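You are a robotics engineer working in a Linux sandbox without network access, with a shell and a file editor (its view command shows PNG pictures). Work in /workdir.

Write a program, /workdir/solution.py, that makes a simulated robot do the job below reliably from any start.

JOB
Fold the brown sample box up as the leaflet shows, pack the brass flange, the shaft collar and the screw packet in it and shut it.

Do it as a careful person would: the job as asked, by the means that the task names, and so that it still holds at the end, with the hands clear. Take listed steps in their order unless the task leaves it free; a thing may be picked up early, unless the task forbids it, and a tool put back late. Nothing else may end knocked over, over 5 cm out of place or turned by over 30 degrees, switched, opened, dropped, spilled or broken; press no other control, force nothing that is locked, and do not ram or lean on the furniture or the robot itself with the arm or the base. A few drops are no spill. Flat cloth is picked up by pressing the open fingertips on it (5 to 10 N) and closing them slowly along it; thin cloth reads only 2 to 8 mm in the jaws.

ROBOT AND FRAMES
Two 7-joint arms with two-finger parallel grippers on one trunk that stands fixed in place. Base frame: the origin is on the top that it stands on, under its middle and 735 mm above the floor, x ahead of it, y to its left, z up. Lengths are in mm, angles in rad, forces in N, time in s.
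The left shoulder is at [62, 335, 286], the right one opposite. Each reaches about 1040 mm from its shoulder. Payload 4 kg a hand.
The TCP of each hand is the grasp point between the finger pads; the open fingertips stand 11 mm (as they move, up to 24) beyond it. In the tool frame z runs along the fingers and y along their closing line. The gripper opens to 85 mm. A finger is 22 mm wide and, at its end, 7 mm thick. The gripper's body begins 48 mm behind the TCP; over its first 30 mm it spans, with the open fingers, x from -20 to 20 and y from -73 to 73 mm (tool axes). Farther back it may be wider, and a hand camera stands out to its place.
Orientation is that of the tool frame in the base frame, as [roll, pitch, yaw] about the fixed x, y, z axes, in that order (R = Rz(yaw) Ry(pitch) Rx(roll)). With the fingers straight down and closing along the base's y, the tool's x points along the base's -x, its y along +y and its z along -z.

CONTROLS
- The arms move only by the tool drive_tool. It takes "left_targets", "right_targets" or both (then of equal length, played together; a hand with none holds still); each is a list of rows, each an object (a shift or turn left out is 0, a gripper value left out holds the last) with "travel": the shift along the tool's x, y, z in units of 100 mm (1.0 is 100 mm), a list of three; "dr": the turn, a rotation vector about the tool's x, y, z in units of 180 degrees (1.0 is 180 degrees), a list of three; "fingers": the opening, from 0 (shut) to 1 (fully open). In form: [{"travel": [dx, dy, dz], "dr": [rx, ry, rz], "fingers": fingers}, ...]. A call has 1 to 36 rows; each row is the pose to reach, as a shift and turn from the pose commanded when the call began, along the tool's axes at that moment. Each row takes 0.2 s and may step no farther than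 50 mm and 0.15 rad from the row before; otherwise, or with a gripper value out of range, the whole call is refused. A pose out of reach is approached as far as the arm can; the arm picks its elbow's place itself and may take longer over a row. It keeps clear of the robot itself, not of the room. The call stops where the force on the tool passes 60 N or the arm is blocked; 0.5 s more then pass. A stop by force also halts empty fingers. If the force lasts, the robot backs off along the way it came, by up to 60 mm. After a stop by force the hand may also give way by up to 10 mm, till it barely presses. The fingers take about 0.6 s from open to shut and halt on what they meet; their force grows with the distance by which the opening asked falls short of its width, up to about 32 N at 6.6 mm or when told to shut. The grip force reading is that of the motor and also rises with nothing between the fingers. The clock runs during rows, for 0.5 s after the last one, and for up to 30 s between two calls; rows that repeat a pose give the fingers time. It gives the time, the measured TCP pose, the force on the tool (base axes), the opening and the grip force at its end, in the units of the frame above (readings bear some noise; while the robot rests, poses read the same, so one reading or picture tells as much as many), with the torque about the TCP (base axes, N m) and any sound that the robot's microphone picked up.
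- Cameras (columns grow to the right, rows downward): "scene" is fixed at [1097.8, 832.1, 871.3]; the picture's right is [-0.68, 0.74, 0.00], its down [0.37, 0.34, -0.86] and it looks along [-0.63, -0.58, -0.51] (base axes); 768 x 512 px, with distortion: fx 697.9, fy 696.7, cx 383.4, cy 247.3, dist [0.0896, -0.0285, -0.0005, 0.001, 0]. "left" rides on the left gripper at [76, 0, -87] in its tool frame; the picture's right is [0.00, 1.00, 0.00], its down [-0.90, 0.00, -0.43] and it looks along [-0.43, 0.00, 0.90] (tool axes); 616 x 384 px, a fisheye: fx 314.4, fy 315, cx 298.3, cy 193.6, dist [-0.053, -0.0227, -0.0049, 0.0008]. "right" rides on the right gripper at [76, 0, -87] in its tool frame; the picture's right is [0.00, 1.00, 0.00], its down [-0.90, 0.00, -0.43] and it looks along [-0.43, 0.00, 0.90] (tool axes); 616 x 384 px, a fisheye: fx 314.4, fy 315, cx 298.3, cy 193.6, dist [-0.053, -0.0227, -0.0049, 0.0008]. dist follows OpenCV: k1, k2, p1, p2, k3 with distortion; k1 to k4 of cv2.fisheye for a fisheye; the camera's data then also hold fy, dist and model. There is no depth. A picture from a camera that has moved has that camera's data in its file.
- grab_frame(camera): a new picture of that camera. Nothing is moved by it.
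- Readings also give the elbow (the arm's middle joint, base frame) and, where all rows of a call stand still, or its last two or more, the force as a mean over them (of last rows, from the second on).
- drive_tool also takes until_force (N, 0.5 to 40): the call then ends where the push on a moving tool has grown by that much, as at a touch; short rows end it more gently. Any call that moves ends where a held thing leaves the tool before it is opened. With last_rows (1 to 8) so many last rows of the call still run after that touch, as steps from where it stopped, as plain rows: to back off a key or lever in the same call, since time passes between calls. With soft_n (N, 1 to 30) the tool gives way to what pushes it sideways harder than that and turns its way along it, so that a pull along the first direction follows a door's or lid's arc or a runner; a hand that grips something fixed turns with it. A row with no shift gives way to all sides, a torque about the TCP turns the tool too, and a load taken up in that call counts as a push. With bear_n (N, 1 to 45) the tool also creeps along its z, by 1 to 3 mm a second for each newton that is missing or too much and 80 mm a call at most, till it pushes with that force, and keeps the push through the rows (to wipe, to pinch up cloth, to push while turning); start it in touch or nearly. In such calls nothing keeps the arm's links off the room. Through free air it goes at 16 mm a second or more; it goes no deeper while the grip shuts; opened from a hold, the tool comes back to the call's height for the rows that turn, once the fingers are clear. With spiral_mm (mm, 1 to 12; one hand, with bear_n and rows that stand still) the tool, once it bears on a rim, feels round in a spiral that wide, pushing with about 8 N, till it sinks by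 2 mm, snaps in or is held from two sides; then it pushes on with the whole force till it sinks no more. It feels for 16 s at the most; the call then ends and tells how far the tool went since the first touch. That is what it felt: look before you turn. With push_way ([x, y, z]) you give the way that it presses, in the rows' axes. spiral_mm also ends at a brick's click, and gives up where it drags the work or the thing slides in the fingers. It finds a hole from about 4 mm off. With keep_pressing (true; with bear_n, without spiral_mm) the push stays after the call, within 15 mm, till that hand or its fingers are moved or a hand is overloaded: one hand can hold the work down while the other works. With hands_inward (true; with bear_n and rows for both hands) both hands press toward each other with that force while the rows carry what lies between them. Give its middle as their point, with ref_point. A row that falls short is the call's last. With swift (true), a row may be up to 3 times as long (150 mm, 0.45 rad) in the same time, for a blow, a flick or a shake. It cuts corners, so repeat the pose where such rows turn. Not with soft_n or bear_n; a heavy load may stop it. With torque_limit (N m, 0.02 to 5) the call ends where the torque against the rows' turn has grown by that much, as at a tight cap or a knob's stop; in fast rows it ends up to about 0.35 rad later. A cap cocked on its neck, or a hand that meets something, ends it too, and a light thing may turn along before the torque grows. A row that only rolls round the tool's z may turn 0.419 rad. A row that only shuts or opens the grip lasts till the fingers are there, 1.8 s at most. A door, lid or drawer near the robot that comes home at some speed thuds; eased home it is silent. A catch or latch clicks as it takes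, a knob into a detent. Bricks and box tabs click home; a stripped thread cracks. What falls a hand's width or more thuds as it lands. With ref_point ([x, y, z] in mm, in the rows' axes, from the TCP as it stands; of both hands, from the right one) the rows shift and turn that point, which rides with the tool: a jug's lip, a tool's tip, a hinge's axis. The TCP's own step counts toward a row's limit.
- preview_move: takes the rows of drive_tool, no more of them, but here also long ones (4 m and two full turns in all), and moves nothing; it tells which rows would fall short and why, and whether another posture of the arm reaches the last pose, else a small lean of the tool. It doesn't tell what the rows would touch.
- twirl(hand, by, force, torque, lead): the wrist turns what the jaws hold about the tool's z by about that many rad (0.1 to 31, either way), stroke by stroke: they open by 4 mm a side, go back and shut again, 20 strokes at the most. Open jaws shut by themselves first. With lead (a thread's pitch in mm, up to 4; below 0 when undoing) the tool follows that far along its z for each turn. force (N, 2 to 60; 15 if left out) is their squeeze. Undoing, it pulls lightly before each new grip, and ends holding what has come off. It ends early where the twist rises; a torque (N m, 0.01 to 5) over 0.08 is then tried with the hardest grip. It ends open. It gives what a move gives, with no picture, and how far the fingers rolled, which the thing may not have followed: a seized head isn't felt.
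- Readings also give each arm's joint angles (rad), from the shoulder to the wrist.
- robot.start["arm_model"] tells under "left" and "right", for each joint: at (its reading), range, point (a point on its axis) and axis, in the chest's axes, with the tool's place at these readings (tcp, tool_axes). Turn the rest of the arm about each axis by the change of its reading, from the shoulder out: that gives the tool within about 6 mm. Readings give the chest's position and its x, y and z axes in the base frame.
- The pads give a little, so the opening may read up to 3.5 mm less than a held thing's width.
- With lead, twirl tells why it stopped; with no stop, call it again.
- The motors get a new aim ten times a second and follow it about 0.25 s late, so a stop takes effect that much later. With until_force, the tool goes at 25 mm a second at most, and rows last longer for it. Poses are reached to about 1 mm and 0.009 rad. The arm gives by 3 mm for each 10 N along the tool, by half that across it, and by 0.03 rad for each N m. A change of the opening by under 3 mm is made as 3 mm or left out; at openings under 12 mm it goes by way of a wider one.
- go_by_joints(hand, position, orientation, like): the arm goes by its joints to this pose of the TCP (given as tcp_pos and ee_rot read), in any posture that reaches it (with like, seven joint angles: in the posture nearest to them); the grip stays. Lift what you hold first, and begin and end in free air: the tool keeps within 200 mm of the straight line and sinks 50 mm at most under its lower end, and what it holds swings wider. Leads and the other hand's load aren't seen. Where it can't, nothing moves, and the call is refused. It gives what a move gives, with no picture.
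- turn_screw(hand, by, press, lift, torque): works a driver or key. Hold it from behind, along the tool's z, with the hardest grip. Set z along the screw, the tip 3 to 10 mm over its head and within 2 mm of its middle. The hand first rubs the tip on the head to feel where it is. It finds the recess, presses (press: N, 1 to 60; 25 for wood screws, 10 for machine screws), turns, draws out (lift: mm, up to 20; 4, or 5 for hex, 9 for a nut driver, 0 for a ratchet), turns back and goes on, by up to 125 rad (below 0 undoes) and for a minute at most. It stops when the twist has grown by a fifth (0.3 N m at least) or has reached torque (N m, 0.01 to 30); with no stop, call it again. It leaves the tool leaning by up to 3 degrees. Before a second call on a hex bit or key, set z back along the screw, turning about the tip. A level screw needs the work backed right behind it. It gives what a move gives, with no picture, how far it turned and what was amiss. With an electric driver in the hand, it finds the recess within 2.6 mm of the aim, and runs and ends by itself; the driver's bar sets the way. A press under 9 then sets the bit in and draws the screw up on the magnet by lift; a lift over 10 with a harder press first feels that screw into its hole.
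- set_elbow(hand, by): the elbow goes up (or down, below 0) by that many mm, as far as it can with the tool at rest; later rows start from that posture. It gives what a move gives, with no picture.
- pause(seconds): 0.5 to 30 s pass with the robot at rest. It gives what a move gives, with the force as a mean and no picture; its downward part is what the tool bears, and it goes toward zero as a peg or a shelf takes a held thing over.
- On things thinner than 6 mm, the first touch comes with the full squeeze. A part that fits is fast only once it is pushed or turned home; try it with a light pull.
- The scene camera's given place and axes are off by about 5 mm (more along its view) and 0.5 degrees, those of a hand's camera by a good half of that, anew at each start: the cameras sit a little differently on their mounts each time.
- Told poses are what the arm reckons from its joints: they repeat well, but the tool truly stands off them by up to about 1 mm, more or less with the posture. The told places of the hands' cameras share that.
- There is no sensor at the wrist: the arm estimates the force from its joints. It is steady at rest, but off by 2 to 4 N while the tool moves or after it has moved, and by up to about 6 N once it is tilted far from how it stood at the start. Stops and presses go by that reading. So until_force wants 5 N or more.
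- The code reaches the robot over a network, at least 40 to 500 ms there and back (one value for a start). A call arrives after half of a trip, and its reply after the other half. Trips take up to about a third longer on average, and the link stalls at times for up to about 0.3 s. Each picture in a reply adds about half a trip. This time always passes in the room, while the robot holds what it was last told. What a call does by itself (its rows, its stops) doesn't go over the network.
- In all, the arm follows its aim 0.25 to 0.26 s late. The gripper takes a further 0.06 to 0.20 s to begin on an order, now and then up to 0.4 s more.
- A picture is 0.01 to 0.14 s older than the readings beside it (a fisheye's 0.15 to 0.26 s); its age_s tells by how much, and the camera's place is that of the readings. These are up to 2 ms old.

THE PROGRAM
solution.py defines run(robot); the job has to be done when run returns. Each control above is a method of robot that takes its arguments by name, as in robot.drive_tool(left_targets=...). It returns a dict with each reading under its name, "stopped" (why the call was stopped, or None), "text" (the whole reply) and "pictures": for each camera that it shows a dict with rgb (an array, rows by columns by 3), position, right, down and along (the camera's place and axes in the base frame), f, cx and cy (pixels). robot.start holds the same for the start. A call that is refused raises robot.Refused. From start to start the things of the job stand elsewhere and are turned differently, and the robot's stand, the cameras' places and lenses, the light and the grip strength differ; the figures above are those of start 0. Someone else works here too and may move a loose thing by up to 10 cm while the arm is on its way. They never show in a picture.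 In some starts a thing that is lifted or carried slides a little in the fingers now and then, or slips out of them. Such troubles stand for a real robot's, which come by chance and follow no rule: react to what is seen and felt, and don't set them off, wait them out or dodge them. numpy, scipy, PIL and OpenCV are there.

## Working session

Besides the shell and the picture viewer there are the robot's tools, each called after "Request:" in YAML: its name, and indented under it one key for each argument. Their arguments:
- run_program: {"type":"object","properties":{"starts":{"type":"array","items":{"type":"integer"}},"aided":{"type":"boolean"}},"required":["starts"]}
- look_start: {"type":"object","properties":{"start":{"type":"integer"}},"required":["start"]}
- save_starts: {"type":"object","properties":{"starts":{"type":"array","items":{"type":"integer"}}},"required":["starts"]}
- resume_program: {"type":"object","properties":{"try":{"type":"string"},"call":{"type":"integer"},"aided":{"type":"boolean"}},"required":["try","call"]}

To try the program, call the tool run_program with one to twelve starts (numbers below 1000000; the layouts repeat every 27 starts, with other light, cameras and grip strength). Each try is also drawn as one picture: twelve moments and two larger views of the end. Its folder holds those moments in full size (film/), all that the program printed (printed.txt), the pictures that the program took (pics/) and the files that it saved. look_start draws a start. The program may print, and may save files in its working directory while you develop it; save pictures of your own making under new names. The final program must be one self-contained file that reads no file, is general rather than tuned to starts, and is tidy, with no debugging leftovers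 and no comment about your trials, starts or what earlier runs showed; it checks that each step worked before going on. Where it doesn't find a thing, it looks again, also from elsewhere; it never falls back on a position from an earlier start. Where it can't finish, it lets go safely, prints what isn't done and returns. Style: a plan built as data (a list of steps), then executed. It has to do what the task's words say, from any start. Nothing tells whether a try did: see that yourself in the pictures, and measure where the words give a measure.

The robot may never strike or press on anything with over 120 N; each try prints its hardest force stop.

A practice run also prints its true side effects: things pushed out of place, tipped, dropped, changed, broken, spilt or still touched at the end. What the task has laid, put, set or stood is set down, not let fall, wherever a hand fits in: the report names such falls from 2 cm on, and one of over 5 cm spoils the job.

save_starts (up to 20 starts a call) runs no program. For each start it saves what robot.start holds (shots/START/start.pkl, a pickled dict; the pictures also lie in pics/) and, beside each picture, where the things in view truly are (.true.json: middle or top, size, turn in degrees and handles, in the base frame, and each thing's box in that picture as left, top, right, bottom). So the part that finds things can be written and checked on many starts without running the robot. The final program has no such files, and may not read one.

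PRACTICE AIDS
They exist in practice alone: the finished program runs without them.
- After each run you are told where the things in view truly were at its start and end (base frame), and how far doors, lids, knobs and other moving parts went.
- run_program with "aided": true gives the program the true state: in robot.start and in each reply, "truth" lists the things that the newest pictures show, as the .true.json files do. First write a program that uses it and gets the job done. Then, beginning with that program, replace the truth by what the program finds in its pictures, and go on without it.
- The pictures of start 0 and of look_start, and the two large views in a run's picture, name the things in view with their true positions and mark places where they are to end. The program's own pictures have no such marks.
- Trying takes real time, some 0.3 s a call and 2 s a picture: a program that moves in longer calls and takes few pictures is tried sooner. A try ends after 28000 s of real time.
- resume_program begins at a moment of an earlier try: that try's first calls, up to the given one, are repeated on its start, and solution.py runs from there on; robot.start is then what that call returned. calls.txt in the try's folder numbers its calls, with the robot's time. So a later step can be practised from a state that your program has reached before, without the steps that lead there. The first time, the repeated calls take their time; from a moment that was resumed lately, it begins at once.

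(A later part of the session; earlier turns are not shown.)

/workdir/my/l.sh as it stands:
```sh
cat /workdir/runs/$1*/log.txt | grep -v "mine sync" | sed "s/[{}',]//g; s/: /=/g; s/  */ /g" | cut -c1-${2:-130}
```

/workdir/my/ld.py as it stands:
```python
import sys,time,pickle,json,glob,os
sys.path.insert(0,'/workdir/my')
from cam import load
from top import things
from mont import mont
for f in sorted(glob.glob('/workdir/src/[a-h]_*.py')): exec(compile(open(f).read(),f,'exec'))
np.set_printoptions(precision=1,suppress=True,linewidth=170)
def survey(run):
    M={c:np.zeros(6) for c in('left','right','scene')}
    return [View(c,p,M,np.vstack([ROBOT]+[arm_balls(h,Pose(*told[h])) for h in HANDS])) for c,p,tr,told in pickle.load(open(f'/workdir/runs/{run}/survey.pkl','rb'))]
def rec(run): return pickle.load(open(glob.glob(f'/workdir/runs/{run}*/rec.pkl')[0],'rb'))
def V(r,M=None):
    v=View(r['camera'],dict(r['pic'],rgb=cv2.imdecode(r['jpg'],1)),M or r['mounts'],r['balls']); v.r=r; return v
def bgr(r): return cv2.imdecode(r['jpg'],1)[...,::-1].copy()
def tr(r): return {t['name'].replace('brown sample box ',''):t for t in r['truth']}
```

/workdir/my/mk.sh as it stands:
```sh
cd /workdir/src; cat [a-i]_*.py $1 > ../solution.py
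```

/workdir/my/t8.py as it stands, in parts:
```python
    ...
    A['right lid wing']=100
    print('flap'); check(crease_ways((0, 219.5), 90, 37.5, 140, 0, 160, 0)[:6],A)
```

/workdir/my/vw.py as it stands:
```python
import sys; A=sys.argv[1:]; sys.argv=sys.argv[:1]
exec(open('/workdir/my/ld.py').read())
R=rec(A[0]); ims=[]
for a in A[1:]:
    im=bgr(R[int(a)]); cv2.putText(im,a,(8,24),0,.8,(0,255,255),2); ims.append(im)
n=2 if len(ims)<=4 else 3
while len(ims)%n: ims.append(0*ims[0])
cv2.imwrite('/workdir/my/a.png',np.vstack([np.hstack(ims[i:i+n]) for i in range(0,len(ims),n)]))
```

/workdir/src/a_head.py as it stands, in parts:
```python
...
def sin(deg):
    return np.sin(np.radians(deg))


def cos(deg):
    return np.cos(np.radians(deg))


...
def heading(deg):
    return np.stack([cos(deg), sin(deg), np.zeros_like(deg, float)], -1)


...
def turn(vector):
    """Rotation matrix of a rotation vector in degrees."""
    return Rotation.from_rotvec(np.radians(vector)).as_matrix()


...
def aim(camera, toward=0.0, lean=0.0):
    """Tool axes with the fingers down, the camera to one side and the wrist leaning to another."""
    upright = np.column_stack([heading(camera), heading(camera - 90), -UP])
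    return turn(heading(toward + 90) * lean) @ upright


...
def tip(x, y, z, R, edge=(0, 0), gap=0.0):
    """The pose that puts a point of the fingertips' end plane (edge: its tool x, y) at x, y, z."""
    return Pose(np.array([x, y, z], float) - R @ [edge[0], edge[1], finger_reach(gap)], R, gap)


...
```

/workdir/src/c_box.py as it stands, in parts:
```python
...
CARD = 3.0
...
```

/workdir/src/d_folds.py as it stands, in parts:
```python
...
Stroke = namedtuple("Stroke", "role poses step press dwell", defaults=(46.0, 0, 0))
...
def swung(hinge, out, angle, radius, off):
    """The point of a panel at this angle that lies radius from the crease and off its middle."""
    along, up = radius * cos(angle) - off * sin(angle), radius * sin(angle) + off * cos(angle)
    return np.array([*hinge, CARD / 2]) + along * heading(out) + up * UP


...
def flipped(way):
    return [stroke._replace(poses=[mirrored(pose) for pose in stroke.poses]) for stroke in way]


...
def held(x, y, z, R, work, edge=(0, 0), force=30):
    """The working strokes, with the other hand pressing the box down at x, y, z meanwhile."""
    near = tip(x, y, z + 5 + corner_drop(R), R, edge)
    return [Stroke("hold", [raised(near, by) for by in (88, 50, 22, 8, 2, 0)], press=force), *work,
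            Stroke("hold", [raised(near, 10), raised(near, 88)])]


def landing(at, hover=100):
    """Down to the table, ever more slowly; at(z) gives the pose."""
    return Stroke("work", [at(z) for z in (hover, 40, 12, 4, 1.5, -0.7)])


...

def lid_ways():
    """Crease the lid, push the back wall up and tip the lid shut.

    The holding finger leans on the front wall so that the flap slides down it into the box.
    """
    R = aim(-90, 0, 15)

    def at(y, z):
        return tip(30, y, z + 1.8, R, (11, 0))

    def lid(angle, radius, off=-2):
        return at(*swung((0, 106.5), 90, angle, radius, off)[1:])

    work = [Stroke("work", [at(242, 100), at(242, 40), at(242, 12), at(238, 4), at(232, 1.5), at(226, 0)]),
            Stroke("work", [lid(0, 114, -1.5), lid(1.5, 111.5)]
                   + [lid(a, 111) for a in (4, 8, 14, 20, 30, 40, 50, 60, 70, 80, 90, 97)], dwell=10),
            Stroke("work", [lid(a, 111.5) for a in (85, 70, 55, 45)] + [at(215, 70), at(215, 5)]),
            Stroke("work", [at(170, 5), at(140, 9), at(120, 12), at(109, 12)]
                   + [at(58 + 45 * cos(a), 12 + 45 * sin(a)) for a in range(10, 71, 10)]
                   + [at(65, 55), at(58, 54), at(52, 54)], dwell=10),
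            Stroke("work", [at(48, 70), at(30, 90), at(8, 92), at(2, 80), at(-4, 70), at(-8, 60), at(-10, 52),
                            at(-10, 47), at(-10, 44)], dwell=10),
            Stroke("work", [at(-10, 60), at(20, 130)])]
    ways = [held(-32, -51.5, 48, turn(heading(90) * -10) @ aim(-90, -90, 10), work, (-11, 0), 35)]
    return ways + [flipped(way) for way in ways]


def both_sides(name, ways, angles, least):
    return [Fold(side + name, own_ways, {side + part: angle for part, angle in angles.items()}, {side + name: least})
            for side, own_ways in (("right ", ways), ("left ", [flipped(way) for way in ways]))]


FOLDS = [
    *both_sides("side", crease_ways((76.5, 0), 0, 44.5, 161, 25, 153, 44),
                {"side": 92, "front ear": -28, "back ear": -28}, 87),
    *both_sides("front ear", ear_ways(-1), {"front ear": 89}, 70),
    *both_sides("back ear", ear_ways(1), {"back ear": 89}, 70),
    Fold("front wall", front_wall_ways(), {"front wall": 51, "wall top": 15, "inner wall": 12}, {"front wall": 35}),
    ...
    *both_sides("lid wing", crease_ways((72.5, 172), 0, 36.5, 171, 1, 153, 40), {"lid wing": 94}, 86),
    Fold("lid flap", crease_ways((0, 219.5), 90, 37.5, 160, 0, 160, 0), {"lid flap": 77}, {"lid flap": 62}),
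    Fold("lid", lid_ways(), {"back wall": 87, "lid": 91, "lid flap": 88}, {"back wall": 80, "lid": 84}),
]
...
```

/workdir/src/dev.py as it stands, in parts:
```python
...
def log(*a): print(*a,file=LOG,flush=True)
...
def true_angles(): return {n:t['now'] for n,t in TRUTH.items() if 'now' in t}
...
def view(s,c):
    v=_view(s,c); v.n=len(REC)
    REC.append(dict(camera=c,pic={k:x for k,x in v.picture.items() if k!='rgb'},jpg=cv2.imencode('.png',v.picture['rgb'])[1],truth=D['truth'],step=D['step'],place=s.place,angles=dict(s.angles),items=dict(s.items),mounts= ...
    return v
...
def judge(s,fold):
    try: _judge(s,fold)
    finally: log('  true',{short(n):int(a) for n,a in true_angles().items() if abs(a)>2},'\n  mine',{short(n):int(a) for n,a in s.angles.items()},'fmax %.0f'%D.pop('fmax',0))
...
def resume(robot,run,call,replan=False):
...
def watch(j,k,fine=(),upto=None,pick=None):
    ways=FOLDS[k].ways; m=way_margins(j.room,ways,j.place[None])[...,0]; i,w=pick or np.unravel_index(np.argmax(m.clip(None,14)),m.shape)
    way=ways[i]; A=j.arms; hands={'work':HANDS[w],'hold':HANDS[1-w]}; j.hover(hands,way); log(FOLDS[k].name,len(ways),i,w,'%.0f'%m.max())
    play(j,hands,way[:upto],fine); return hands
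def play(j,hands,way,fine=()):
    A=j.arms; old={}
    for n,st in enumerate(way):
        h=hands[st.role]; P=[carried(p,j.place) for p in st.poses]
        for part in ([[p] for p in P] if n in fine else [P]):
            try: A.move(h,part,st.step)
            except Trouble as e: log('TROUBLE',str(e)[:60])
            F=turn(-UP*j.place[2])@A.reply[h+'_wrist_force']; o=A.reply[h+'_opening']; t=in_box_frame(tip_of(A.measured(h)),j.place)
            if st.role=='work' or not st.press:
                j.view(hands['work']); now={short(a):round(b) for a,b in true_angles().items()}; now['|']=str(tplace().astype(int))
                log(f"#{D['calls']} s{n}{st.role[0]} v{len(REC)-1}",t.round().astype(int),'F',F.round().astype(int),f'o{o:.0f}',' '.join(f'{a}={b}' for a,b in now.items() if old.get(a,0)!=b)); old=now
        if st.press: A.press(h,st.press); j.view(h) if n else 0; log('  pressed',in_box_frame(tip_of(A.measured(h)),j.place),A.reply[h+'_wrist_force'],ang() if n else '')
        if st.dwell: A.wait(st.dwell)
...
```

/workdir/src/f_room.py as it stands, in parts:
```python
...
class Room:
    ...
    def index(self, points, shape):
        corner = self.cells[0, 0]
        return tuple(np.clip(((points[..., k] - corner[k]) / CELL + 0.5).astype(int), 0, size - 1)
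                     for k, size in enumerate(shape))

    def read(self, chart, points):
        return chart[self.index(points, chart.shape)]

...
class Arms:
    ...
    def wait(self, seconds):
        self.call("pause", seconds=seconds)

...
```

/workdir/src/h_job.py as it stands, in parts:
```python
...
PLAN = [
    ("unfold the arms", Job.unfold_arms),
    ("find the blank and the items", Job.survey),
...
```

View /workdir/my/leaf1.png

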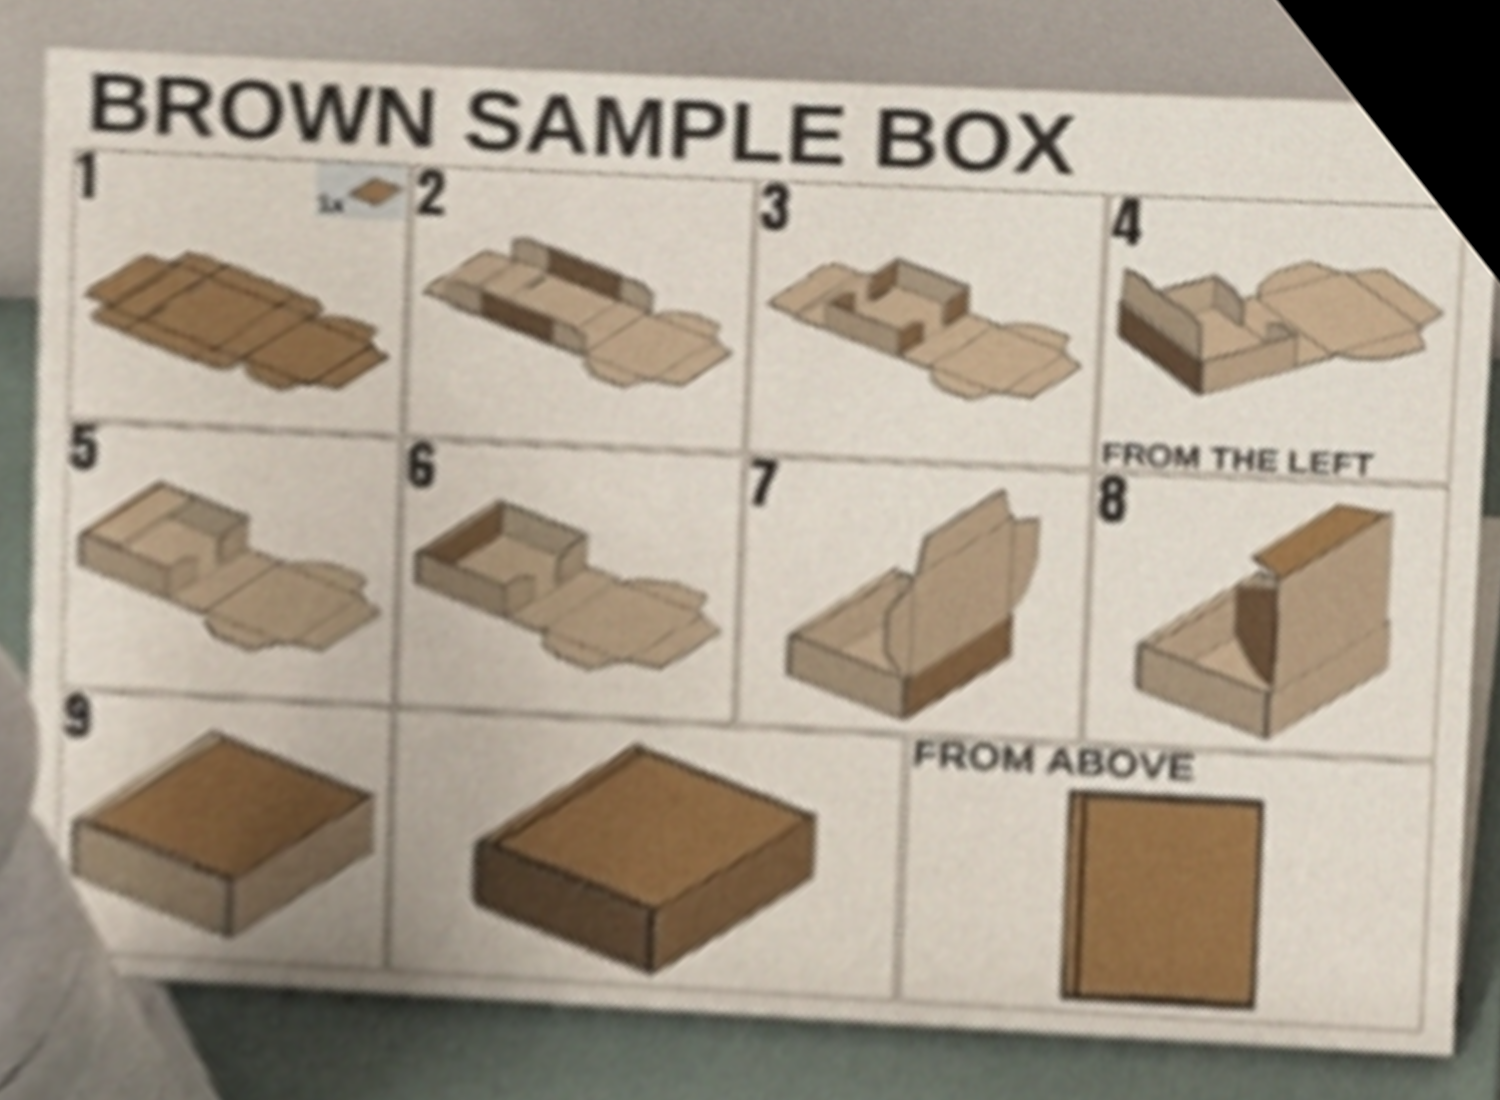

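```bash
cd /workdir; ls runs | sed -n '38,46p' | tr '\n' ' '; cat runs/043*/log.txt | tail -25 | cut -c1-200
```

```text
040_start20 041_start20 042_start20 043_start20 044_start12 044_start19 044_start2 045_start12 045_start23 #185 l [ 36.2 106.5 139.2] err [-0.   0.5  2.3]  F [2 0 2]    FW=90 IW=88 LBE=89 LLW=96 LS=90 L=95 LF=82 RBE=88 RLW=103 RS=90 WT=92 |=235,59,2 -1/0
#187 l [ 35.8 226.7  30.3]   F [2 0 1]    LBE=88 L=47 LF=78 WT=91 |=236,60,2 -1/0

#189 l [35.4 77.3 81.2] err [-0.8  1.3  1.2]  F [3 3 2]    BW=70 LBE=94 L=60 LF=77 RBE=89 |=236,59,2 -1/0
RFE=90
#191 l [36.  63.9 80.5] err [-0.2  0.9  1.5]  F [0 2 3]    BW=82 LBE=92 LLW=95 L=64

#193 l [36.5 52.8 81.4] err [0.3 1.8 1.4]  F [0 6 3]    BW=91 LBE=90 L=61 LF=84 RBE=90 |=237,59,2 -1/0

#195 l [40.4 41.7 82.4] err [4.2 6.7 5.4]  F [ 9 15 13]    LBE=98 LF=86 RBE=98 |=239,53,1 -5/0
FW=91 LBE=105 L=66 LF=99 RBE=105
#197 l [35.7 17.3 75.1] err [-0.5  1.3  3.1]  F [1 4 6]    BW=90 LBE=90 L=85 LF=98 RBE=90
LF=97
#199 l [ 35.7 -13.3  70.6] err [-0.5  0.7  1.6]  F [1 1 2]    BW=89 L=92 LF=88 RLW=102 |=240,54,2 -6/0

#201 l [ 35.7  -3.7 146.8] err [-0.5  0.3  1.8]  F [2 1 1]    LBE=89 RBE=89
BW=87
FW=89
```

```bash
cd /workdir; python3 - <<'E'
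p='src/d_folds.py'; s=open(p).read()
a=s.index('def lid_ways():'); b=s.index('def both_sides(')
s=s[:a]+'''def lid_ways():
    """Crease the lid, push the back wall up and lower the lid, while the other hand tucks the flap in.

    The flap is left short of square, so that it springs against the front wall and holds the lid.
    """
    R, holder = aim(-90, 0, 15), turn(heading(90) * -10) @ aim(-90, -90, 8)

    def at(y, z):
        return tip(30, y, z + 1.8, R, (11, 0))

    def lid(angle, radius, off=-2):
        return at(*swung((0, 106.5), 90, angle, radius, off)[1:])

    def front(y, z):
        return tip(-32, y, z, holder, (-11, 0))

    raising = [Stroke("work", [at(242, 100), at(242, 40), at(242, 12), at(238, 4), at(232, 1.5), at(226, 0)]),
               Stroke("work", [lid(0, 114, -1.5), lid(1.5, 111.5)]
                      + [lid(a, 111) for a in (4, 8, 14, 20, 30, 40, 50, 60, 70, 80, 90, 97)], dwell=10),
               Stroke("work", [lid(a, 111.5) for a in (85, 70, 55, 45)] + [at(215, 70), at(215, 5)]),
               Stroke("work", [at(170, 5), at(140, 9), at(120, 12), at(109, 12)]
                      + [at(58 + 45 * cos(a), 12 + 45 * sin(a)) for a in range(10, 71, 10)]
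                      + [at(65, 55), at(60, 55)], dwell=10),
               Stroke("work", [at(62, 70), at(35, 100), at(5, 122)])]
    shutting = [Stroke("hold", [front(-53, 58), front(-100, 64)]),
                Stroke("work", [at(2, 100), at(1, 88), at(0, 80), at(0, 76)]),
                Stroke("hold", [front(-80, 62), front(-62, 55), front(-49, 53)], step=7),
                Stroke("work", [at(-2, 70), at(-4, 63)]),
                Stroke("hold", [front(-75, 58), front(-85, 100)]),
                Stroke("work", [at(-8, 54), at(-10, 48), at(-10, 44)], dwell=20),
                Stroke("work", [at(-10, 50), at(-10, 60), at(20, 130)])]
    way = held(-32, -53, 48, holder, raising, (-11, 0))[:-1] + shutting
    return [way, flipped(way)]


'''+s[b:]
s=s.replace("37.5, 160, 0, 160, 0)","37.5, 140, 0, 160, 0)")
open(p,'w').write(s)
E
cat > src/x1.py <<'E'
@saving
def run(robot):
    j,i=resume(robot,'064_start24',380)
    h=watch(j,11,fine=(7,8,9))
    for t in (5,10,20,30): j.arms.wait(t); j.view(h['work']); T=true_angles(); log(t,T['back wall'],T['lid'],T['lid flap'])
E
sed -i "s/if st.role=='work' or not st.press:/if not st.press:/" src/dev.py
sh my/mk.sh "dev.py x1.py"
```

```text
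(no output)
```

Request:
resume_program:
  try: "064_start24"
  call: 380
  aided: true

```text
start 24: the program ran to its end; ended at 986 s after 52 calls; force stops 0; side effects: sample box lid is still touched; picture: runs/067_start24/film.png
truly, at the start (base frame, mm): brown sample box middle [193.0, 45.0, 2.0], turned 78.0 degrees; brass flange middle [331.0, -127.0, 9.0], turned -163.0 degrees; brown sample box inside top [191.0, 46.0, 3.0], turned 78.0 degrees; shaft collar middle [108.0, -179.0, 9.0], turned -173.0 degrees; screw packet middle [186.0, 287.0, 9.0], turned -5.0 degrees; brown sample box right front ear middle [298.0, 124.0, 2.0], turned to -0.0 degrees (shut 90.0, open 0.0); brown sample box inner wall middle [325.0, 17.0, 2.0], turned to 0.0 degrees (shut 90.0, open 0.0); brown sample box left front ear middle [257.0, -70.0, 2.0], turned to -0.0 degrees (shut 90.0, open 0.0); brown sample box wall top middle [300.0, 22.0, 2.0], turned to -0.0 degrees (shut 90.0, open 0.0); brown sample box front wall middle [275.0, 28.0, 2.0], turned to -0.0 degrees (shut 90.0, open 0.0); brown sample box right side middle [213.0, 142.0, 2.0], turned to -0.0 degrees (shut 90.0, open 0.0); brown sample box left side middle [172.0, -52.0, 2.0], turned to -0.0 degrees (shut 90.0, open 0.0)
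truly, at the end (base frame, mm): brown sample box middle [303.0, -68.0, 2.0], turned 179.0 degrees; brass flange middle [345.0, -87.0, 12.0], turned -46.0 degrees; brown sample box inside top [303.0, -70.0, 3.0], turned 179.0 degrees; shaft collar middle [264.0, -84.0, 12.0], turned 49.0 degrees; screw packet middle [305.0, -45.0, 12.0], turned -1.0 degrees; brown sample box lid flap middle [303.0, -66.0, 144.0], turned to 19.9 degrees (shut 90.0, open 0.0); brown sample box lid middle [302.0, -114.0, 88.0], turned to 60.1 degrees (shut 90.0, open 0.0); brown sample box left lid wing middle [375.0, -101.0, 81.0], turned to 90.3 degrees (shut 90.0, open 0.0); brown sample box wall top middle [305.0, -10.0, 46.0], turned to 92.6 degrees (shut 90.0, open 0.0); brown sample box front wall middle [305.0, -7.0, 24.0], turned to 89.4 degrees (shut 90.0, open 0.0); brown sample box inner wall middle [304.0, -14.0, 24.0], turned to 86.5 degrees (shut 90.0, open 0.0); brown sample box right lid wing middle [231.0, -98.0, 81.0], turned to 91.0 degrees (shut 90.0, open 0.0); brown sample box left back ear middle [353.0, -128.0, 24.0], turned to 88.1 degrees (shut 90.0, open 0.0); brown sample box back wall middle [302.0, -139.0, 22.0], turned to 66.3 degrees (shut 90.0, open 0.0); brown sample box left side middle [380.0, -70.0, 24.0], turned to 90.1 degrees (shut 90.0, open 0.0); brown sample box right side middle [227.0, -67.0, 24.0], turned to 91.5 degrees (shut 90.0, open 0.0)
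truly, parts that move: brown sample box right front ear turns from 90 (shut) to 0 (open) degrees: -0 at the start, -0 to -0 on the way, -0 at the end; brown sample box inner wall turns from 90 (shut) to 0 (open) degrees: 0 at the start, 0 to 86.5 on the way, 86.5 at the end; brown sample box left front ear turns from 90 (shut) to 0 (open) degrees: -0 at the start, -0 to 90.1 on the way, 89.6 at the end; brown sample box wall top turns from 90 (shut) to 0 (open) degrees: -0 at the start, -0 to 93.3 on the way, 92.6 at the end; brown sample box front wall turns from 90 (shut) to 0 (open) degrees: -0 at the start, -0 to 90.6 on the way, 89.4 at the end; brown sample box right side turns from 90 (shut) to 0 (open) degrees: -0 at the start, -0 to 91.6 on the way, 91.5 at the end; brown sample box left side turns from 90 (shut) to 0 (open) degrees: -0 at the start, -0 to 90.2 on the way, 90.1 at the end; brown sample box back wall turns from 90 (shut) to 0 (open) degrees: 0 at the start, 0 to 90.6 on the way, 66.3 at the end
```

```bash
cd /workdir; sh my/l.sh 067 150
```

```text
lid 2 1 1 13
 pressed [ 30.1 -62.4 47. ] [-4.3 4.4 30.2] 
#387 s1w v0 [-31 236 2] F [0 1 5] o0 rfe=90 iw=86 wt=93 rs=92 fw=91 rbe=88 lfe=90 ls=90 rlw=92 lbe=87 llw=92 lf=82 |=[299 -60 170]
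#389 s2w v1 [-30 106 113] F [-1 3 0] o0 l=86 lf=56
#392 s3w v2 [-31 225 7] F [0 1 2] o0 fw=90 l=47 |=[300 -60 170]
#394 s4w v3 [-30 72 57] F [2 6 5] o0 bw=89 lbe=90 l=11
#397 s5w v4 [-30 16 125] F [1 0 3] o0 rbe=89 lbe=89 l=51
#399 s6h v5 [ 33 -112 52] F [0 2 0] o0 fw=89 bw=79 l=52
#401 s7w v6 [-30 13 102] F [0 1 4] o0 rlw=91 l=62
#403 s7w v7 [-30 12 91] F [-1 0 3] o0 bw=82 l=65 llw=90
#405 s7w v8 [-30 11 81] F [2 2 2] o0 bw=84 l=70
#407 s7w v9 [-30 11 77] F [2 2 4] o0 l=72
#409 s8h v10 [ 33 -92 50] F [0 0 2] o0 
#411 s8h v11 [ 32 -75 43] F [ 1 -2 1] o0 l=71 lf=61
#413 s8h v12 [ 32 -62 40] F [ 2 -3 1] o0 bw=87 l=70 lf=68 |=[302 -70 178]
#415 s9w v13 [-30 9 72] F [1 3 4] o0 bw=88 l=74 lf=73 |=[302 -71 178]
#417 s9w v14 [-30 8 69] F [ 2 7 14] o0 l=75 lf=75
#419 s10h v15 [ 32 -97 88] F [ 2 -1 2] o0 rbe=90 bw=89 lbe=90 l=79 lf=66
#421 s11w v16 [-31 1 49] F [ 1 6 14] o0 bw=91 l=88 lf=-1 |=[303 -69 179]
#424 s12w v17 [-30 31 131] F [0 1 0] o0 bw=67 lbe=88 l=60 lf=20 |=[303 -68 179]
5 66.4 60.1 19.8
10 66.4 60.1 19.9
20 66.4 60.1 19.9
30 66.3 60.1 19.9
```

```bash
cd /workdir; python3 my/vw.py 067 0 1 2 3 4 9; python3 -c "
import cv2; im=cv2.imread('my/a.png'); cv2.imwrite('my/a.png',cv2.resize(im,None,fx=.7,fy=.7))"
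```

```text
(no output)
```

View /workdir/my/a.png

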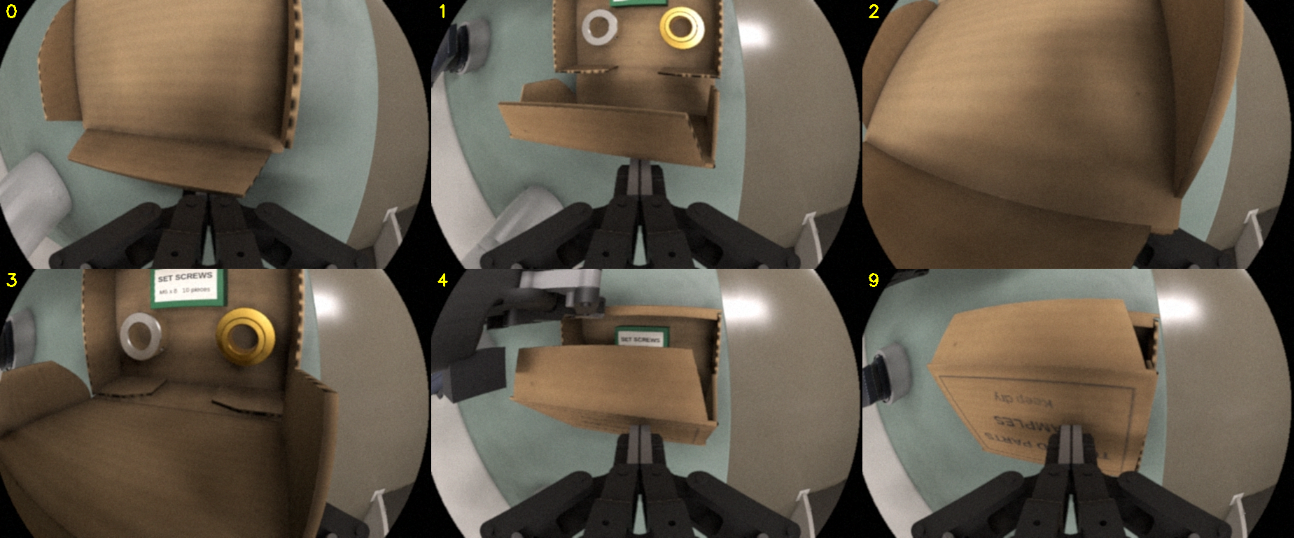

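```bash
cd /workdir; python3 - <<'E'
p='src/d_folds.py'; s=open(p).read()
s=s.replace('Stroke("hold", [front(-53, 58), front(-100, 64)]),','Stroke("hold", [front(-53, 58), front(-75, 95)]), Stroke("hold", [front(-100, 64)]),')
open(p,'w').write(s)
E
cat > src/x1.py <<'E'
@saving
def run(robot):
    j,i=resume(robot,'064_start24',380)
    w=FOLDS[11].ways[1]; P=w[2].poses; w[2]=w[2]._replace(poses=P[7:]); w.insert(2,Stroke('work',P[:7]))
    h=watch(j,11,fine=(2,9,10,11),pick=(1,1))
    for t in (5,10,20,30): j.arms.wait(t); j.view(h['work']); T=true_angles(); log(t,T['back wall'],T['lid'],T['lid flap'])
E
sh my/mk.sh "dev.py x1.py"
```

```text
(no output)
```

Request:
resume_program:
  try: "064_start24"
  call: 380
  aided: true

```text
start 24: the program ran to its end; ended at 996 s after 68 calls; force stops 0; side effects: none; picture: runs/068_start24/film.png
truly, at the start (base frame, mm): brown sample box middle [193.0, 45.0, 2.0], turned 78.0 degrees; brass flange middle [331.0, -127.0, 9.0], turned -163.0 degrees; brown sample box inside top [191.0, 46.0, 3.0], turned 78.0 degrees; shaft collar middle [108.0, -179.0, 9.0], turned -173.0 degrees; screw packet middle [186.0, 287.0, 9.0], turned -5.0 degrees; brown sample box right front ear middle [298.0, 124.0, 2.0], turned to -0.0 degrees (shut 90.0, open 0.0); brown sample box inner wall middle [325.0, 17.0, 2.0], turned to 0.0 degrees (shut 90.0, open 0.0); brown sample box left front ear middle [257.0, -70.0, 2.0], turned to -0.0 degrees (shut 90.0, open 0.0); brown sample box wall top middle [300.0, 22.0, 2.0], turned to -0.0 degrees (shut 90.0, open 0.0); brown sample box front wall middle [275.0, 28.0, 2.0], turned to -0.0 degrees (shut 90.0, open 0.0); brown sample box right side middle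 [213.0, 142.0, 2.0], turned to -0.0 degrees (shut 90.0, open 0.0); brown sample box left side middle [172.0, -52.0, 2.0], turned to -0.0 degrees (shut 90.0, open 0.0)
truly, at the end (base frame, mm): brown sample box middle [300.0, -62.0, 2.0], turned 172.0 degrees; brass flange middle [339.0, -85.0, 12.0], turned -53.0 degrees; brown sample box inside top [299.0, -64.0, 3.0], turned 172.0 degrees; shaft collar middle [259.0, -72.0, 12.0], turned 42.0 degrees; screw packet middle [304.0, -40.0, 12.0], turned -9.0 degrees; brown sample box wall top middle [308.0, -4.0, 46.0], turned to 93.0 degrees (shut 90.0, open 0.0); brown sample box front wall middle [309.0, -1.0, 24.0], turned to 89.4 degrees (shut 90.0, open 0.0); brown sample box inner wall middle [308.0, -8.0, 24.0], turned to 86.1 degrees (shut 90.0, open 0.0); brown sample box lid flap middle [307.0, -12.0, 23.0], turned to 83.9 degrees (shut 90.0, open 0.0); brown sample box lid middle [299.0, -69.0, 44.0], turned to 95.6 degrees (shut 90.0, open 0.0); brown sample box left back ear middle [341.0, -127.0, 23.0], turned to 89.5 degrees (shut 90.0, open 0.0); brown sample box left lid wing middle [370.0, -78.0, 27.0], turned to 90.5 degrees (shut 90.0, open 0.0); brown sample box back wall middle [290.0, -124.0, 24.0], turned to 87.4 degrees (shut 90.0, open 0.0); brown sample box left side middle [375.0, -73.0, 24.0], turned to 91.5 degrees (shut 90.0, open 0.0); brown sample box right side middle [224.0, -51.0, 24.0], turned to 91.5 degrees (shut 90.0, open 0.0); brown sample box right lid wing middle [227.0, -57.0, 27.0], turned to 89.5 degrees (shut 90.0, open 0.0)
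truly, parts that move: brown sample box right front ear turns from 90 (shut) to 0 (open) degrees: -0 at the start, -0 to -0 on the way, -0 at the end; brown sample box inner wall turns from 90 (shut) to 0 (open) degrees: 0 at the start, 0 to 86.1 on the way, 86.1 at the end; brown sample box left front ear turns from 90 (shut) to 0 (open) degrees: -0 at the start, -0 to 90.1 on the way, 90 at the end; brown sample box wall top turns from 90 (shut) to 0 (open) degrees: -0 at the start, -0 to 93.3 on the way, 93 at the end; brown sample box front wall turns from 90 (shut) to 0 (open) degrees: -0 at the start, -0 to 90.6 on the way, 89.4 at the end; brown sample box right side turns from 90 (shut) to 0 (open) degrees: -0 at the start, -0 to 91.6 on the way, 91.5 at the end; brown sample box left side turns from 90 (shut) to 0 (open) degrees: -0 at the start, -0 to 91.6 on the way, 91.5 at the end; brown sample box back wall turns from 90 (shut) to 0 (open) degrees: 0 at the start, 0 to 87.4 on the way, 87.4 at the end
```

```bash
cd /workdir; sh my/l.sh 068 110
```

```text
lid 2 1 1 13
 pressed [ 30.4 -62.8 46.9] [-5.4 4.0 30.6] 
#387 s1w v0 [-30 237 2] F [1 1 3] o0 rfe=90 iw=86 wt=93 rs=92 fw=90 rbe=88 lfe=90 ls=90 rlw=92 lbe=87 llw=92 l
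#389 s2w v1 [-30 232 3] F [3 5 5] o0 lf=90
#391 s2w v2 [-30 231 4] F [ 0 10 1] o0 
#393 s2w v3 [-30 231 10] F [-2 10 0] o0 bw=1 l=2 lf=87
#395 s2w v4 [-30 231 18] F [-2 10 2] o0 bw=2 l=5 lf=84
#397 s2w v5 [-30 229 29] F [-1 10 2] o0 bw=4 l=8 lf=79
#399 s2w v6 [-31 225 41] F [ 0 12 3] o0 bw=5 l=12 lf=78 |=[299 -59 170]
#401 s2w v7 [-31 217 58] F [1 9 6] o0 l=25
#403 s3w v8 [-31 106 115] F [2 2 2] o0 fw=91 l=95 lf=70 |=[300 -59 170]
#406 s4w v9 [-29 226 6] F [-1 2 1] o0 fw=90 bw=0 l=48 |=[300 -60 170]
#408 s5w v10 [-29 72 57] F [1 4 7] o0 bw=76 rlw=91 lbe=92 l=61 llw=90
#411 s6w v11 [-30 16 124] F [1 3 2] o0 rbe=89 rlw=90 lbe=95 l=60 llw=89
#413 s7h v12 [ 32 -86 83] F [ 0 -1 1] o0 fw=89 bw=73 lbe=94
#415 s8h v13 [ 31 -111 63] F [1 1 2] o0 lbe=93
#417 s9w v14 [-30 13 102] F [0 1 4] o0 bw=79 ls=91 lbe=97 l=62 llw=91
#419 s9w v15 [-29 12 89] F [0 1 4] o0 bw=83 ls=92 lbe=94 l=66
#421 s9w v16 [-29 11 81] F [1 1 3] o0 bw=84 lbe=89 l=70
#423 s9w v17 [-30 11 78] F [-1 2 2] o0 l=72
#425 s10h v18 [ 31 -91 60] F [ 1 -2 0] o0 
#427 s10h v19 [ 32 -73 53] F [ 0 -1 2] o0 lf=71 |=[300 -61 170]
#429 s10h v20 [ 31 -60 51] F [ 1 -4 -1] o0 lf=93 |=[300 -61 171]
#431 s11w v21 [-30 9 72] F [1 1 2] o0 bw=85 l=76 |=[300 -62 172]
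#433 s11w v22 [-30 7 65] F [0 1 3] o0 bw=86 l=81 llw=90 lf=92
#435 s12h v23 [ 31 -96 99] F [1 1 1] o0 
#437 s13w v24 [-30 1 46] F [0 0 3] o0 rbe=90 bw=87 lbe=90 l=96 lf=84
#440 s14w v25 [-29 31 131] F [1 0 1] o0 
5 87.4 95.6 83.9
10 87.4 95.6 83.9
20 87.4 95.6 83.9
30 87.4 95.6 83.9
```

```bash
cd /workdir; python3 - <<'E'
p='src/d_folds.py'; s=open(p).read()
a=s.index('def lid_ways():'); b=s.index('def both_sides(')
s=s[:a]+'''def lid_ways():
    """Crease the lid, push the back wall up and lower the lid, while the other hand tucks the flap in.

    The flap is left short of square, so that it springs against the front wall and holds the lid.
    """
    holder = turn(heading(90) * -10) @ aim(-90, -90, 8)

    def edge(angle, radius, off=-2):
        return tip(*swung((10, 106.5), 90, angle, radius, off), aim(-90, 90, np.clip(angle, 0, 8)), (11, 0))

    def behind(y, z):
        """Leaning so far aside that the camera passes the flap."""
        return tip(56, y, z, aim(-90, 0, 21), (11, 0))

    def on_top(y, z):
        return tip(30, y, z, aim(-90, 0, 15), (11, 0))

    def front(y, z):
        return tip(-32, y, z, holder, (-11, 0))

    raising = [landing(lambda z: edge(0, np.interp(z, (0, 12), (121, 135)), z - CARD / 2)),
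               Stroke("work", [edge(0, 114), edge(1.5, 111.5)]
                      + [edge(a, 111) for a in (4, 8, 14, *range(20, 91, 10), 97)], dwell=10),
               Stroke("work", [edge(a, 111.5) for a in (85, 70, 55, 45)] + [behind(215, 70), behind(215, 8)]),
               Stroke("work", [behind(170, 8), behind(140, 11), behind(120, 14), behind(109, 14)]
                      + [behind(58 + 45 * cos(a), 14 + 45 * sin(a)) for a in range(10, 71, 10)]
                      + [behind(65, 57), behind(60, 57)], dwell=10),
               Stroke("work", [behind(62, 72), on_top(35, 102), on_top(5, 124)])]
    shutting = [Stroke("hold", [front(-53, 58), front(-75, 100)]),
                Stroke("hold", [front(-100, 64)]),
                Stroke("work", [on_top(2, 102), on_top(1, 90), on_top(0, 82), on_top(0, 78)]),
                Stroke("hold", [front(-80, 62), front(-62, 55), front(-48, 53)], step=7),
                Stroke("work", [on_top(-2, 72), on_top(-4, 64)]),
                Stroke("hold", [front(-75, 58), front(-85, 100)]),
                Stroke("work", [on_top(-8, 56), on_top(-10, 51), on_top(-10, 48.5)], dwell=20),
                Stroke("work", [on_top(-10, 54), on_top(-10, 64), on_top(-10, 170)])]
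    way = held(-32, -53, 48, holder, raising, (-11, 0))[:-1] + shutting
    return [way, flipped(way)]


'''+s[b:]
s=s.replace('{"lid flap": 77}, {"lid flap": 62}','{"lid flap": 69}, {"lid flap": 58}')
s=s.replace('{"back wall": 87, "lid": 91, "lid flap": 88}','{"back wall": 87, "lid": 93, "lid flap": 86}')
open(p,'w').write(s)
E
cat > src/x1.py <<'E'
@saving
def run(robot):
    j,i=resume(robot,'064_start24',380)
    h=watch(j,11,pick=(1,1))
    for t in (5,20): j.arms.wait(t); j.view(h['work']); T=true_angles(); log(t,T['back wall'],T['lid'],T['lid flap'])
    j.judge(11)
E
sh my/mk.sh "dev.py x1.py"; for r in 13 24 7 23; do grep -B3 -A1 "TROUBLE" runs/064_start$r/log.txt | grep -v "mine sync" | grep -E "find|transfer|TROUBLE|way|loc" | cut -c1-140 | head -12; echo; done
```

```text
  loc 118 v26 [257.5 -58.5 161.1] err [-1.5  0.5  0.1] moved 2.9  166/99/0.34 188/0/0.30
  TROUBLE 118 the left side stands at 4 degrees only
  transfer 260 flange right lean 10 w 28 [ 279.8 -360.   345. ] -> [289.4 -90.5 161.9]
  find 262 v67 flange [ 279.8 -360.     0. ] err [-0.2 -1. ] 
  TROUBLE 265 the right hand was stopped: stopped in row 1 (right hand): the force on the tool passed it
  find 282 v73 flange [ 279.8 -360.     0. ] err [-0.2 -1. ] 
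  TROUBLE 285 the right hand was stopped: stopped in row 1 (right hand): the force on the tool passed it

  loc 104 v24 [260.  -61.1 160.3] err [-0.   0.9  0.3] moved 1.9  172/97/0.25 244/0/0.20
  TROUBLE 104 the left side stands at 4 degrees only
  transfer 248 flange right lean 0 w 28 [ 340. -338.    0.] -> [290.  -89.9 160.1]
  find 250 v65 flange [ 340. -338.    0.] err [1. 1.] 
  TROUBLE 253 the brass flange is not rightly in the fingers
  TROUBLE 428 the box is not to be seen

  transfer 225 flange right lean 10 w 28 [ 179.7 -501.5  300. ] -> [275.8 -67.6 170. ]
  find 228 v57 flange [ 179.7 -499.5    0. ] err [ 1.7 -2.5] 
  TROUBLE 231 the brass flange is not rightly in the fingers
  loc 315 v77 [236.5 -42.3 170.3] err [-1.5  0.7  0.3] moved 0.5  135/53/0.31 192/1/0.25
  TROUBLE 315 the right lid wing stands at 0 degrees only
  loc 416 v105 [ 264.7  -51.2 -158.3] err [-0.3 -0.2 -0.3] moved 54.9  0/156/14.68 124/10/0.63
  TROUBLE 416 the back wall stands at 60 degrees only

  transfer 231 collar right lean 0 w 40 [ 299.2 -460.     0. ] -> [213.8 -64.1 341.6]
  find 233 v58 collar [ 299.2 -460.     0. ] err [0.2 1. ] 
  TROUBLE 236 the shaft collar is not rightly in the fingers
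  TROUBLE 400 the box is not to be seen
```

Request:
resume_program:
  try: "064_start24"
  call: 380
  aided: true

```text
start 24: the program crashed; ended at 937 s after 39 calls; force stops 0; side effects: none; picture: runs/069_start24/film.png
truly, at the start (base frame, mm): brown sample box middle [193.0, 45.0, 2.0], turned 78.0 degrees; brass flange middle [331.0, -127.0, 9.0], turned -163.0 degrees; brown sample box inside top [191.0, 46.0, 3.0], turned 78.0 degrees; shaft collar middle [108.0, -179.0, 9.0], turned -173.0 degrees; screw packet middle [186.0, 287.0, 9.0], turned -5.0 degrees; brown sample box right front ear middle [298.0, 124.0, 2.0], turned to -0.0 degrees (shut 90.0, open 0.0); brown sample box inner wall middle [325.0, 17.0, 2.0], turned to 0.0 degrees (shut 90.0, open 0.0); brown sample box left front ear middle [257.0, -70.0, 2.0], turned to -0.0 degrees (shut 90.0, open 0.0); brown sample box wall top middle [300.0, 22.0, 2.0], turned to -0.0 degrees (shut 90.0, open 0.0); brown sample box front wall middle [275.0, 28.0, 2.0], turned to -0.0 degrees (shut 90.0, open 0.0); brown sample box right side middle [213.0, 142.0, 2.0], turned to -0.0 degrees (shut 90.0, open 0.0); brown sample box left side middle [172.0, -52.0, 2.0], turned to -0.0 degrees (shut 90.0, open 0.0)
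truly, at the end (base frame, mm): brown sample box middle [306.0, -57.0, 2.0], turned 175.0 degrees; brass flange middle [345.0, -77.0, 12.0], turned -49.0 degrees; brown sample box inside top [306.0, -59.0, 3.0], turned 175.0 degrees; shaft collar middle [264.0, -68.0, 12.0], turned 45.0 degrees; screw packet middle [308.0, -34.0, 12.0], turned -6.0 degrees; brown sample box wall top middle [311.0, 1.0, 46.0], turned to 93.2 degrees (shut 90.0, open 0.0); brown sample box front wall middle [312.0, 4.0, 24.0], turned to 89.4 degrees (shut 90.0, open 0.0); brown sample box inner wall middle [311.0, -3.0, 24.0], turned to 85.9 degrees (shut 90.0, open 0.0); brown sample box right side middle [230.0, -50.0, 24.0], turned to 91.5 degrees (shut 90.0, open 0.0); brown sample box left side middle [382.0, -65.0, 24.0], turned to 90.2 degrees (shut 90.0, open 0.0); brown sample box left back ear middle [351.0, -121.0, 24.0], turned to 87.2 degrees (shut 90.0, open 0.0); brown sample box right back ear middle [250.0, -112.0, 23.0], turned to 87.4 degrees (shut 90.0, open 0.0); brown sample box back wall middle [298.0, -141.0, 2.0], turned to 0.0 degrees (shut 90.0, open 0.0); brown sample box left lid wing middle [361.0, -229.0, 18.0], turned to 91.9 degrees (shut 90.0, open 0.0); brown sample box lid middle [290.0, -220.0, 2.0], turned to -0.0 degrees (shut 90.0, open 0.0); brown sample box right lid wing middle [219.0, -216.0, 18.0], turned to 91.4 degrees (shut 90.0, open 0.0)
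truly, parts that move: brown sample box right front ear turns from 90 (shut) to 0 (open) degrees: -0 at the start, -0 to -0 on the way, -0 at the end; brown sample box inner wall turns from 90 (shut) to 0 (open) degrees: 0 at the start, 0 to 85.9 on the way, 85.9 at the end; brown sample box left front ear turns from 90 (shut) to 0 (open) degrees: -0 at the start, -0 to 90.9 on the way, 90.9 at the end; brown sample box wall top turns from 90 (shut) to 0 (open) degrees: -0 at the start, -0 to 93.3 on the way, 93.2 at the end; brown sample box front wall turns from 90 (shut) to 0 (open) degrees: -0 at the start, -0 to 90.6 on the way, 89.4 at the end; brown sample box right side turns from 90 (shut) to 0 (open) degrees: -0 at the start, -0 to 91.6 on the way, 91.5 at the end; brown sample box left side turns from 90 (shut) to 0 (open) degrees: -0 at the start, -0 to 90.2 on the way, 90.2 at the end; brown sample box back wall turns from 90 (shut) to 0 (open) degrees: 0 at the start, 0 to 0 on the way, 0 at the end
Traceback (most recent call last):
  File "solution.py", line 1774, in run
    try: f(robot)
         ~^^^^^^^
  File "solution.py", line 1783, in run
    j.judge(11)
    ~~~~~~~^^^^
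  File "solution.py", line 1698, in judge
    try: _judge(s,fold)
         ~~~~~~^^^^^^^^
  File "solution.py", line 1574, in judge
    raise Trouble(f"the {name} stands at {self.angles[name]:.0f} degrees only")
<run_path>.Trouble: the back wall stands at -3 degrees only
```

```bash
cd /workdir; sh my/l.sh 069 130
```

```text
lid 2 1 1 -39
 pressed [ 31. -62.2 46.8] [-4.5 5.1 30.4] 
 SHORT 385 right hand out of reach approached as far as the arm can=row 3 (row 3=joint 4 at its end (1 is at the shoulder); short 
#386 s1w v0 [-12 252 67] F [ 1 -1 0] o0 rfe=90 iw=86 wt=93 rs=92 fw=90 rbe=88 lfe=90 ls=90 rlw=92 lbe=87 llw=92 lf=70 |=[299 -60 1
 SHORT 387 right hand out of reach approached as far as the arm can=row 1 (row 1=joint 4 at its end (1 is at the shoulder); short 
 JOINTS 387 right [-0.82 0.88 -1.5 2.53 1.17 0.98 -0.16]
#388 s2w v1 [-12 248 57] F [ 1 -1 1] o0 
 JOINTS 390 right [-0.72 1.25 -1.32 2.08 1.01 1.27 0.23]
#391 s3w v2 [-57 226 9] F [-1 2 4] o0 l=-1 lf=18 |=[299 -61 169]
 JOINTS 392 right [-0.32 1.18 -1.38 1.85 0.86 1.29 0.05]
#393 s4w v3 [-57 71 58] F [1 2 1] o0 fw=91 rbe=87 lfe=91 l=0 |=[305 -57 174]
 JOINTS 395 right [-0.18 1.02 -1.46 1.82 0.79 1.32 -0.1]
#396 s5w v4 [-31 15 125] F [1 0 2] o0 rlw=91 |=[306 -57 175]
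#398 s6h v5 [ 32 -87 87] F [1 0 1] o0 fw=89
#400 s7h v6 [ 31 -111 62] F [1 1 0] o0 
 JOINTS 401 right [-0.14 1.09 -1.37 1.86 0.87 1.22 -0.12]
#402 s8w v7 [-30 12 77] F [-1 1 -1] o0 
#404 s9h v8 [ 32 -58 51] F [ 1 -1 0] o0 
 JOINTS 405 right [-0.13 1.11 -1.36 1.86 0.9 1.21 -0.13]
#406 s10w v9 [-30 8 63] F [2 2 2] o0 
#408 s11h v10 [ 32 -96 98] F [0 0 1] o0 
 JOINTS 409 right [-0.11 1.13 -1.32 1.86 0.92 1.18 -0.14]
#410 s12w v11 [-30 3 47] F [0 0 2] o0 
 JOINTS 412 right [-0.16 0.97 -1.51 1.73 0.72 1.4 -0.08]
#413 s13w v12 [-30 2 169] F [ 1 -1 1] o0 
5 0.0 -0.0 18.1
20 0.0 -0.0 18.1
 loc 419 v16 [305. -57.5 174.4] err [-1. -0.5 -0.6] moved 13.5 147/66/0.48 194/17/0.34
 true rfe=89 iw=85 wt=93 rs=91 fw=89 rbe=87 lfe=90 ls=90 rlw=91 lbe=87 llw=91 lf=18 
 mine rs=91 rfe=89 rbe=90 ls=90 lfe=90 lbe=90 fw=88 wt=92 iw=88 rlw=91 llw=92 lf=44 bw=-2 l=2 fmax 31
```

```bash
cd /workdir; for r in 13 24 23 7; do echo "== $r"; grep -E "^fold the (left side|right side|right lid|left lid|lid fl)|  way|TROUBLE" runs/064_start$r/log.txt | grep -A2 -E "^fold" | grep -v '^--' | cut -c1-60 | sed 's/\[call.*//; s/fold the //' | tr '\n' ' ' | sed 's/  */ /g'; echo; done; sed -n '/fold the left side/,/TROUBLE/p' runs/064_start24/log.txt | head -16 | cut -c1-130; echo; tail -12 runs/064_start22/log.txt | cut -c1-150
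```

```text
== 13
right side way 42 4 left margin 30 left side way 100 6 right margin 14 TROUBLE 118 the left side stands at 4 degrees only left side way 133 6 right margin 19 way 151 5 left margin 34 
== 24
right side way 54 4 left margin 27 left side way 86 6 right margin 14 TROUBLE 104 the left side stands at 4 degrees only left side way 119 6 right margin 14 way 137 5 left margin 35 right lid wing way 313 1 left margin 31 left lid wing way 330 5 right margin 24 lid flap way 363 6 right margin 18 way 380 1 right margin 27 
== 23
right side way 55 4 left margin 20 left side way 87 6 right margin 19 way 105 5 left margin 34 right lid wing way 284 1 left margin 28 left lid wing way 303 5 right margin 28 lid flap way 335 6 right margin 18 way 351 1 right margin 27 
== 7
right side way 65 3 left margin 39 left side way 99 0 right margin 24 way 117 5 left margin 20 right lid wing way 296 1 left margin 32 TROUBLE 315 the right lid wing stands at 0 degrees only right lid wing way 330 1 left margin 32 left lid wing way 348 5 right margin 37 lid flap way 381 6 right margin 15 way 397 1 right margin 10 
fold the left side [call 71 t=185 real=206]
  slide 71 right 76 n=9 -> [260. -60. 160.]
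  loc 74 v17 [193.3  45.   79.2] err [1.3 1.  0.2] moved 1.1  172/0/0.27
  mine sync 82 left [ 1.  -1.1 -0.5] 0.7
  mine sync 85 right [ 0.1  0.9 -0.8] 0.3
  loc 86 v19 [260.7 -60.7 159.9] err [ 0.7  0.3 -0.1] moved 1.0  370/2/0.19
  way 86 6 right margin 14
  mine sync 87 right [ 0.5 -1.1 -0.4] 0.6
  mine sync 88 left [-0.9 -0.2  0.8] 0.6
  mine sync 90 right [0.6 1.2 0.3] 0.4
  loc 92 v21 [260.9 -60.1 159.8] err [ 0.9  0.9 -0.2] moved 0.7  249/0/0.20
  mine sync 102 left [  0.4   0.4 -13.7] 0.5
  loc 104 v24 [260.  -61.1 160.3] err [-0.   0.9  0.3] moved 1.9  172/97/0.25 244/0/0.20
  true {'rfe': -31, 'rs': 90, 'rbe': -31, 'ls': 4} 
  mine {'rs': 89, 'rfe': -30, 'rbe': -30, 'ls': 4, 'lfe': 0, 'lbe': -1} fmax 31
  TROUBLE 104 the left side stands at 4 degrees only

  mine sync 82 right [ 0.2  1.4 -1.3] 0.4
  loc 83 v19 [262.8  56.9  19.6] err [ 1.8 -0.1 -0.4] moved 4.3  397/7/0.17
  way 83 6 left margin 14
  mine sync 84 right [-0.9 -0.6  0.1] 0.2
  loc 94 v23 [262.6  56.8  19.6] err [ 1.6 -0.2 -0.4] moved 0.2  147/61/0.27 418/1/0.17
  TROUBLE 100 the box has been moved
  mine sync 101 left [ 0.2  0.6 -1.6] 0.0
  mine sync 102 right [  0.9   0.5 -13.9] 0.5
  mine sync 103 right [ 1.2 -0.8  0.3] 0.2
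  mine sync 104 left [-0.1  0.4  1.1] 0.3
  mine sync 107 right [-0.9  0.3  0. ] 0.1
  loc 108 v26 [262.5  57.5  19.5] err [ 1.5 -0.5 -0.5] moved 0.8  416/1/0.17
```

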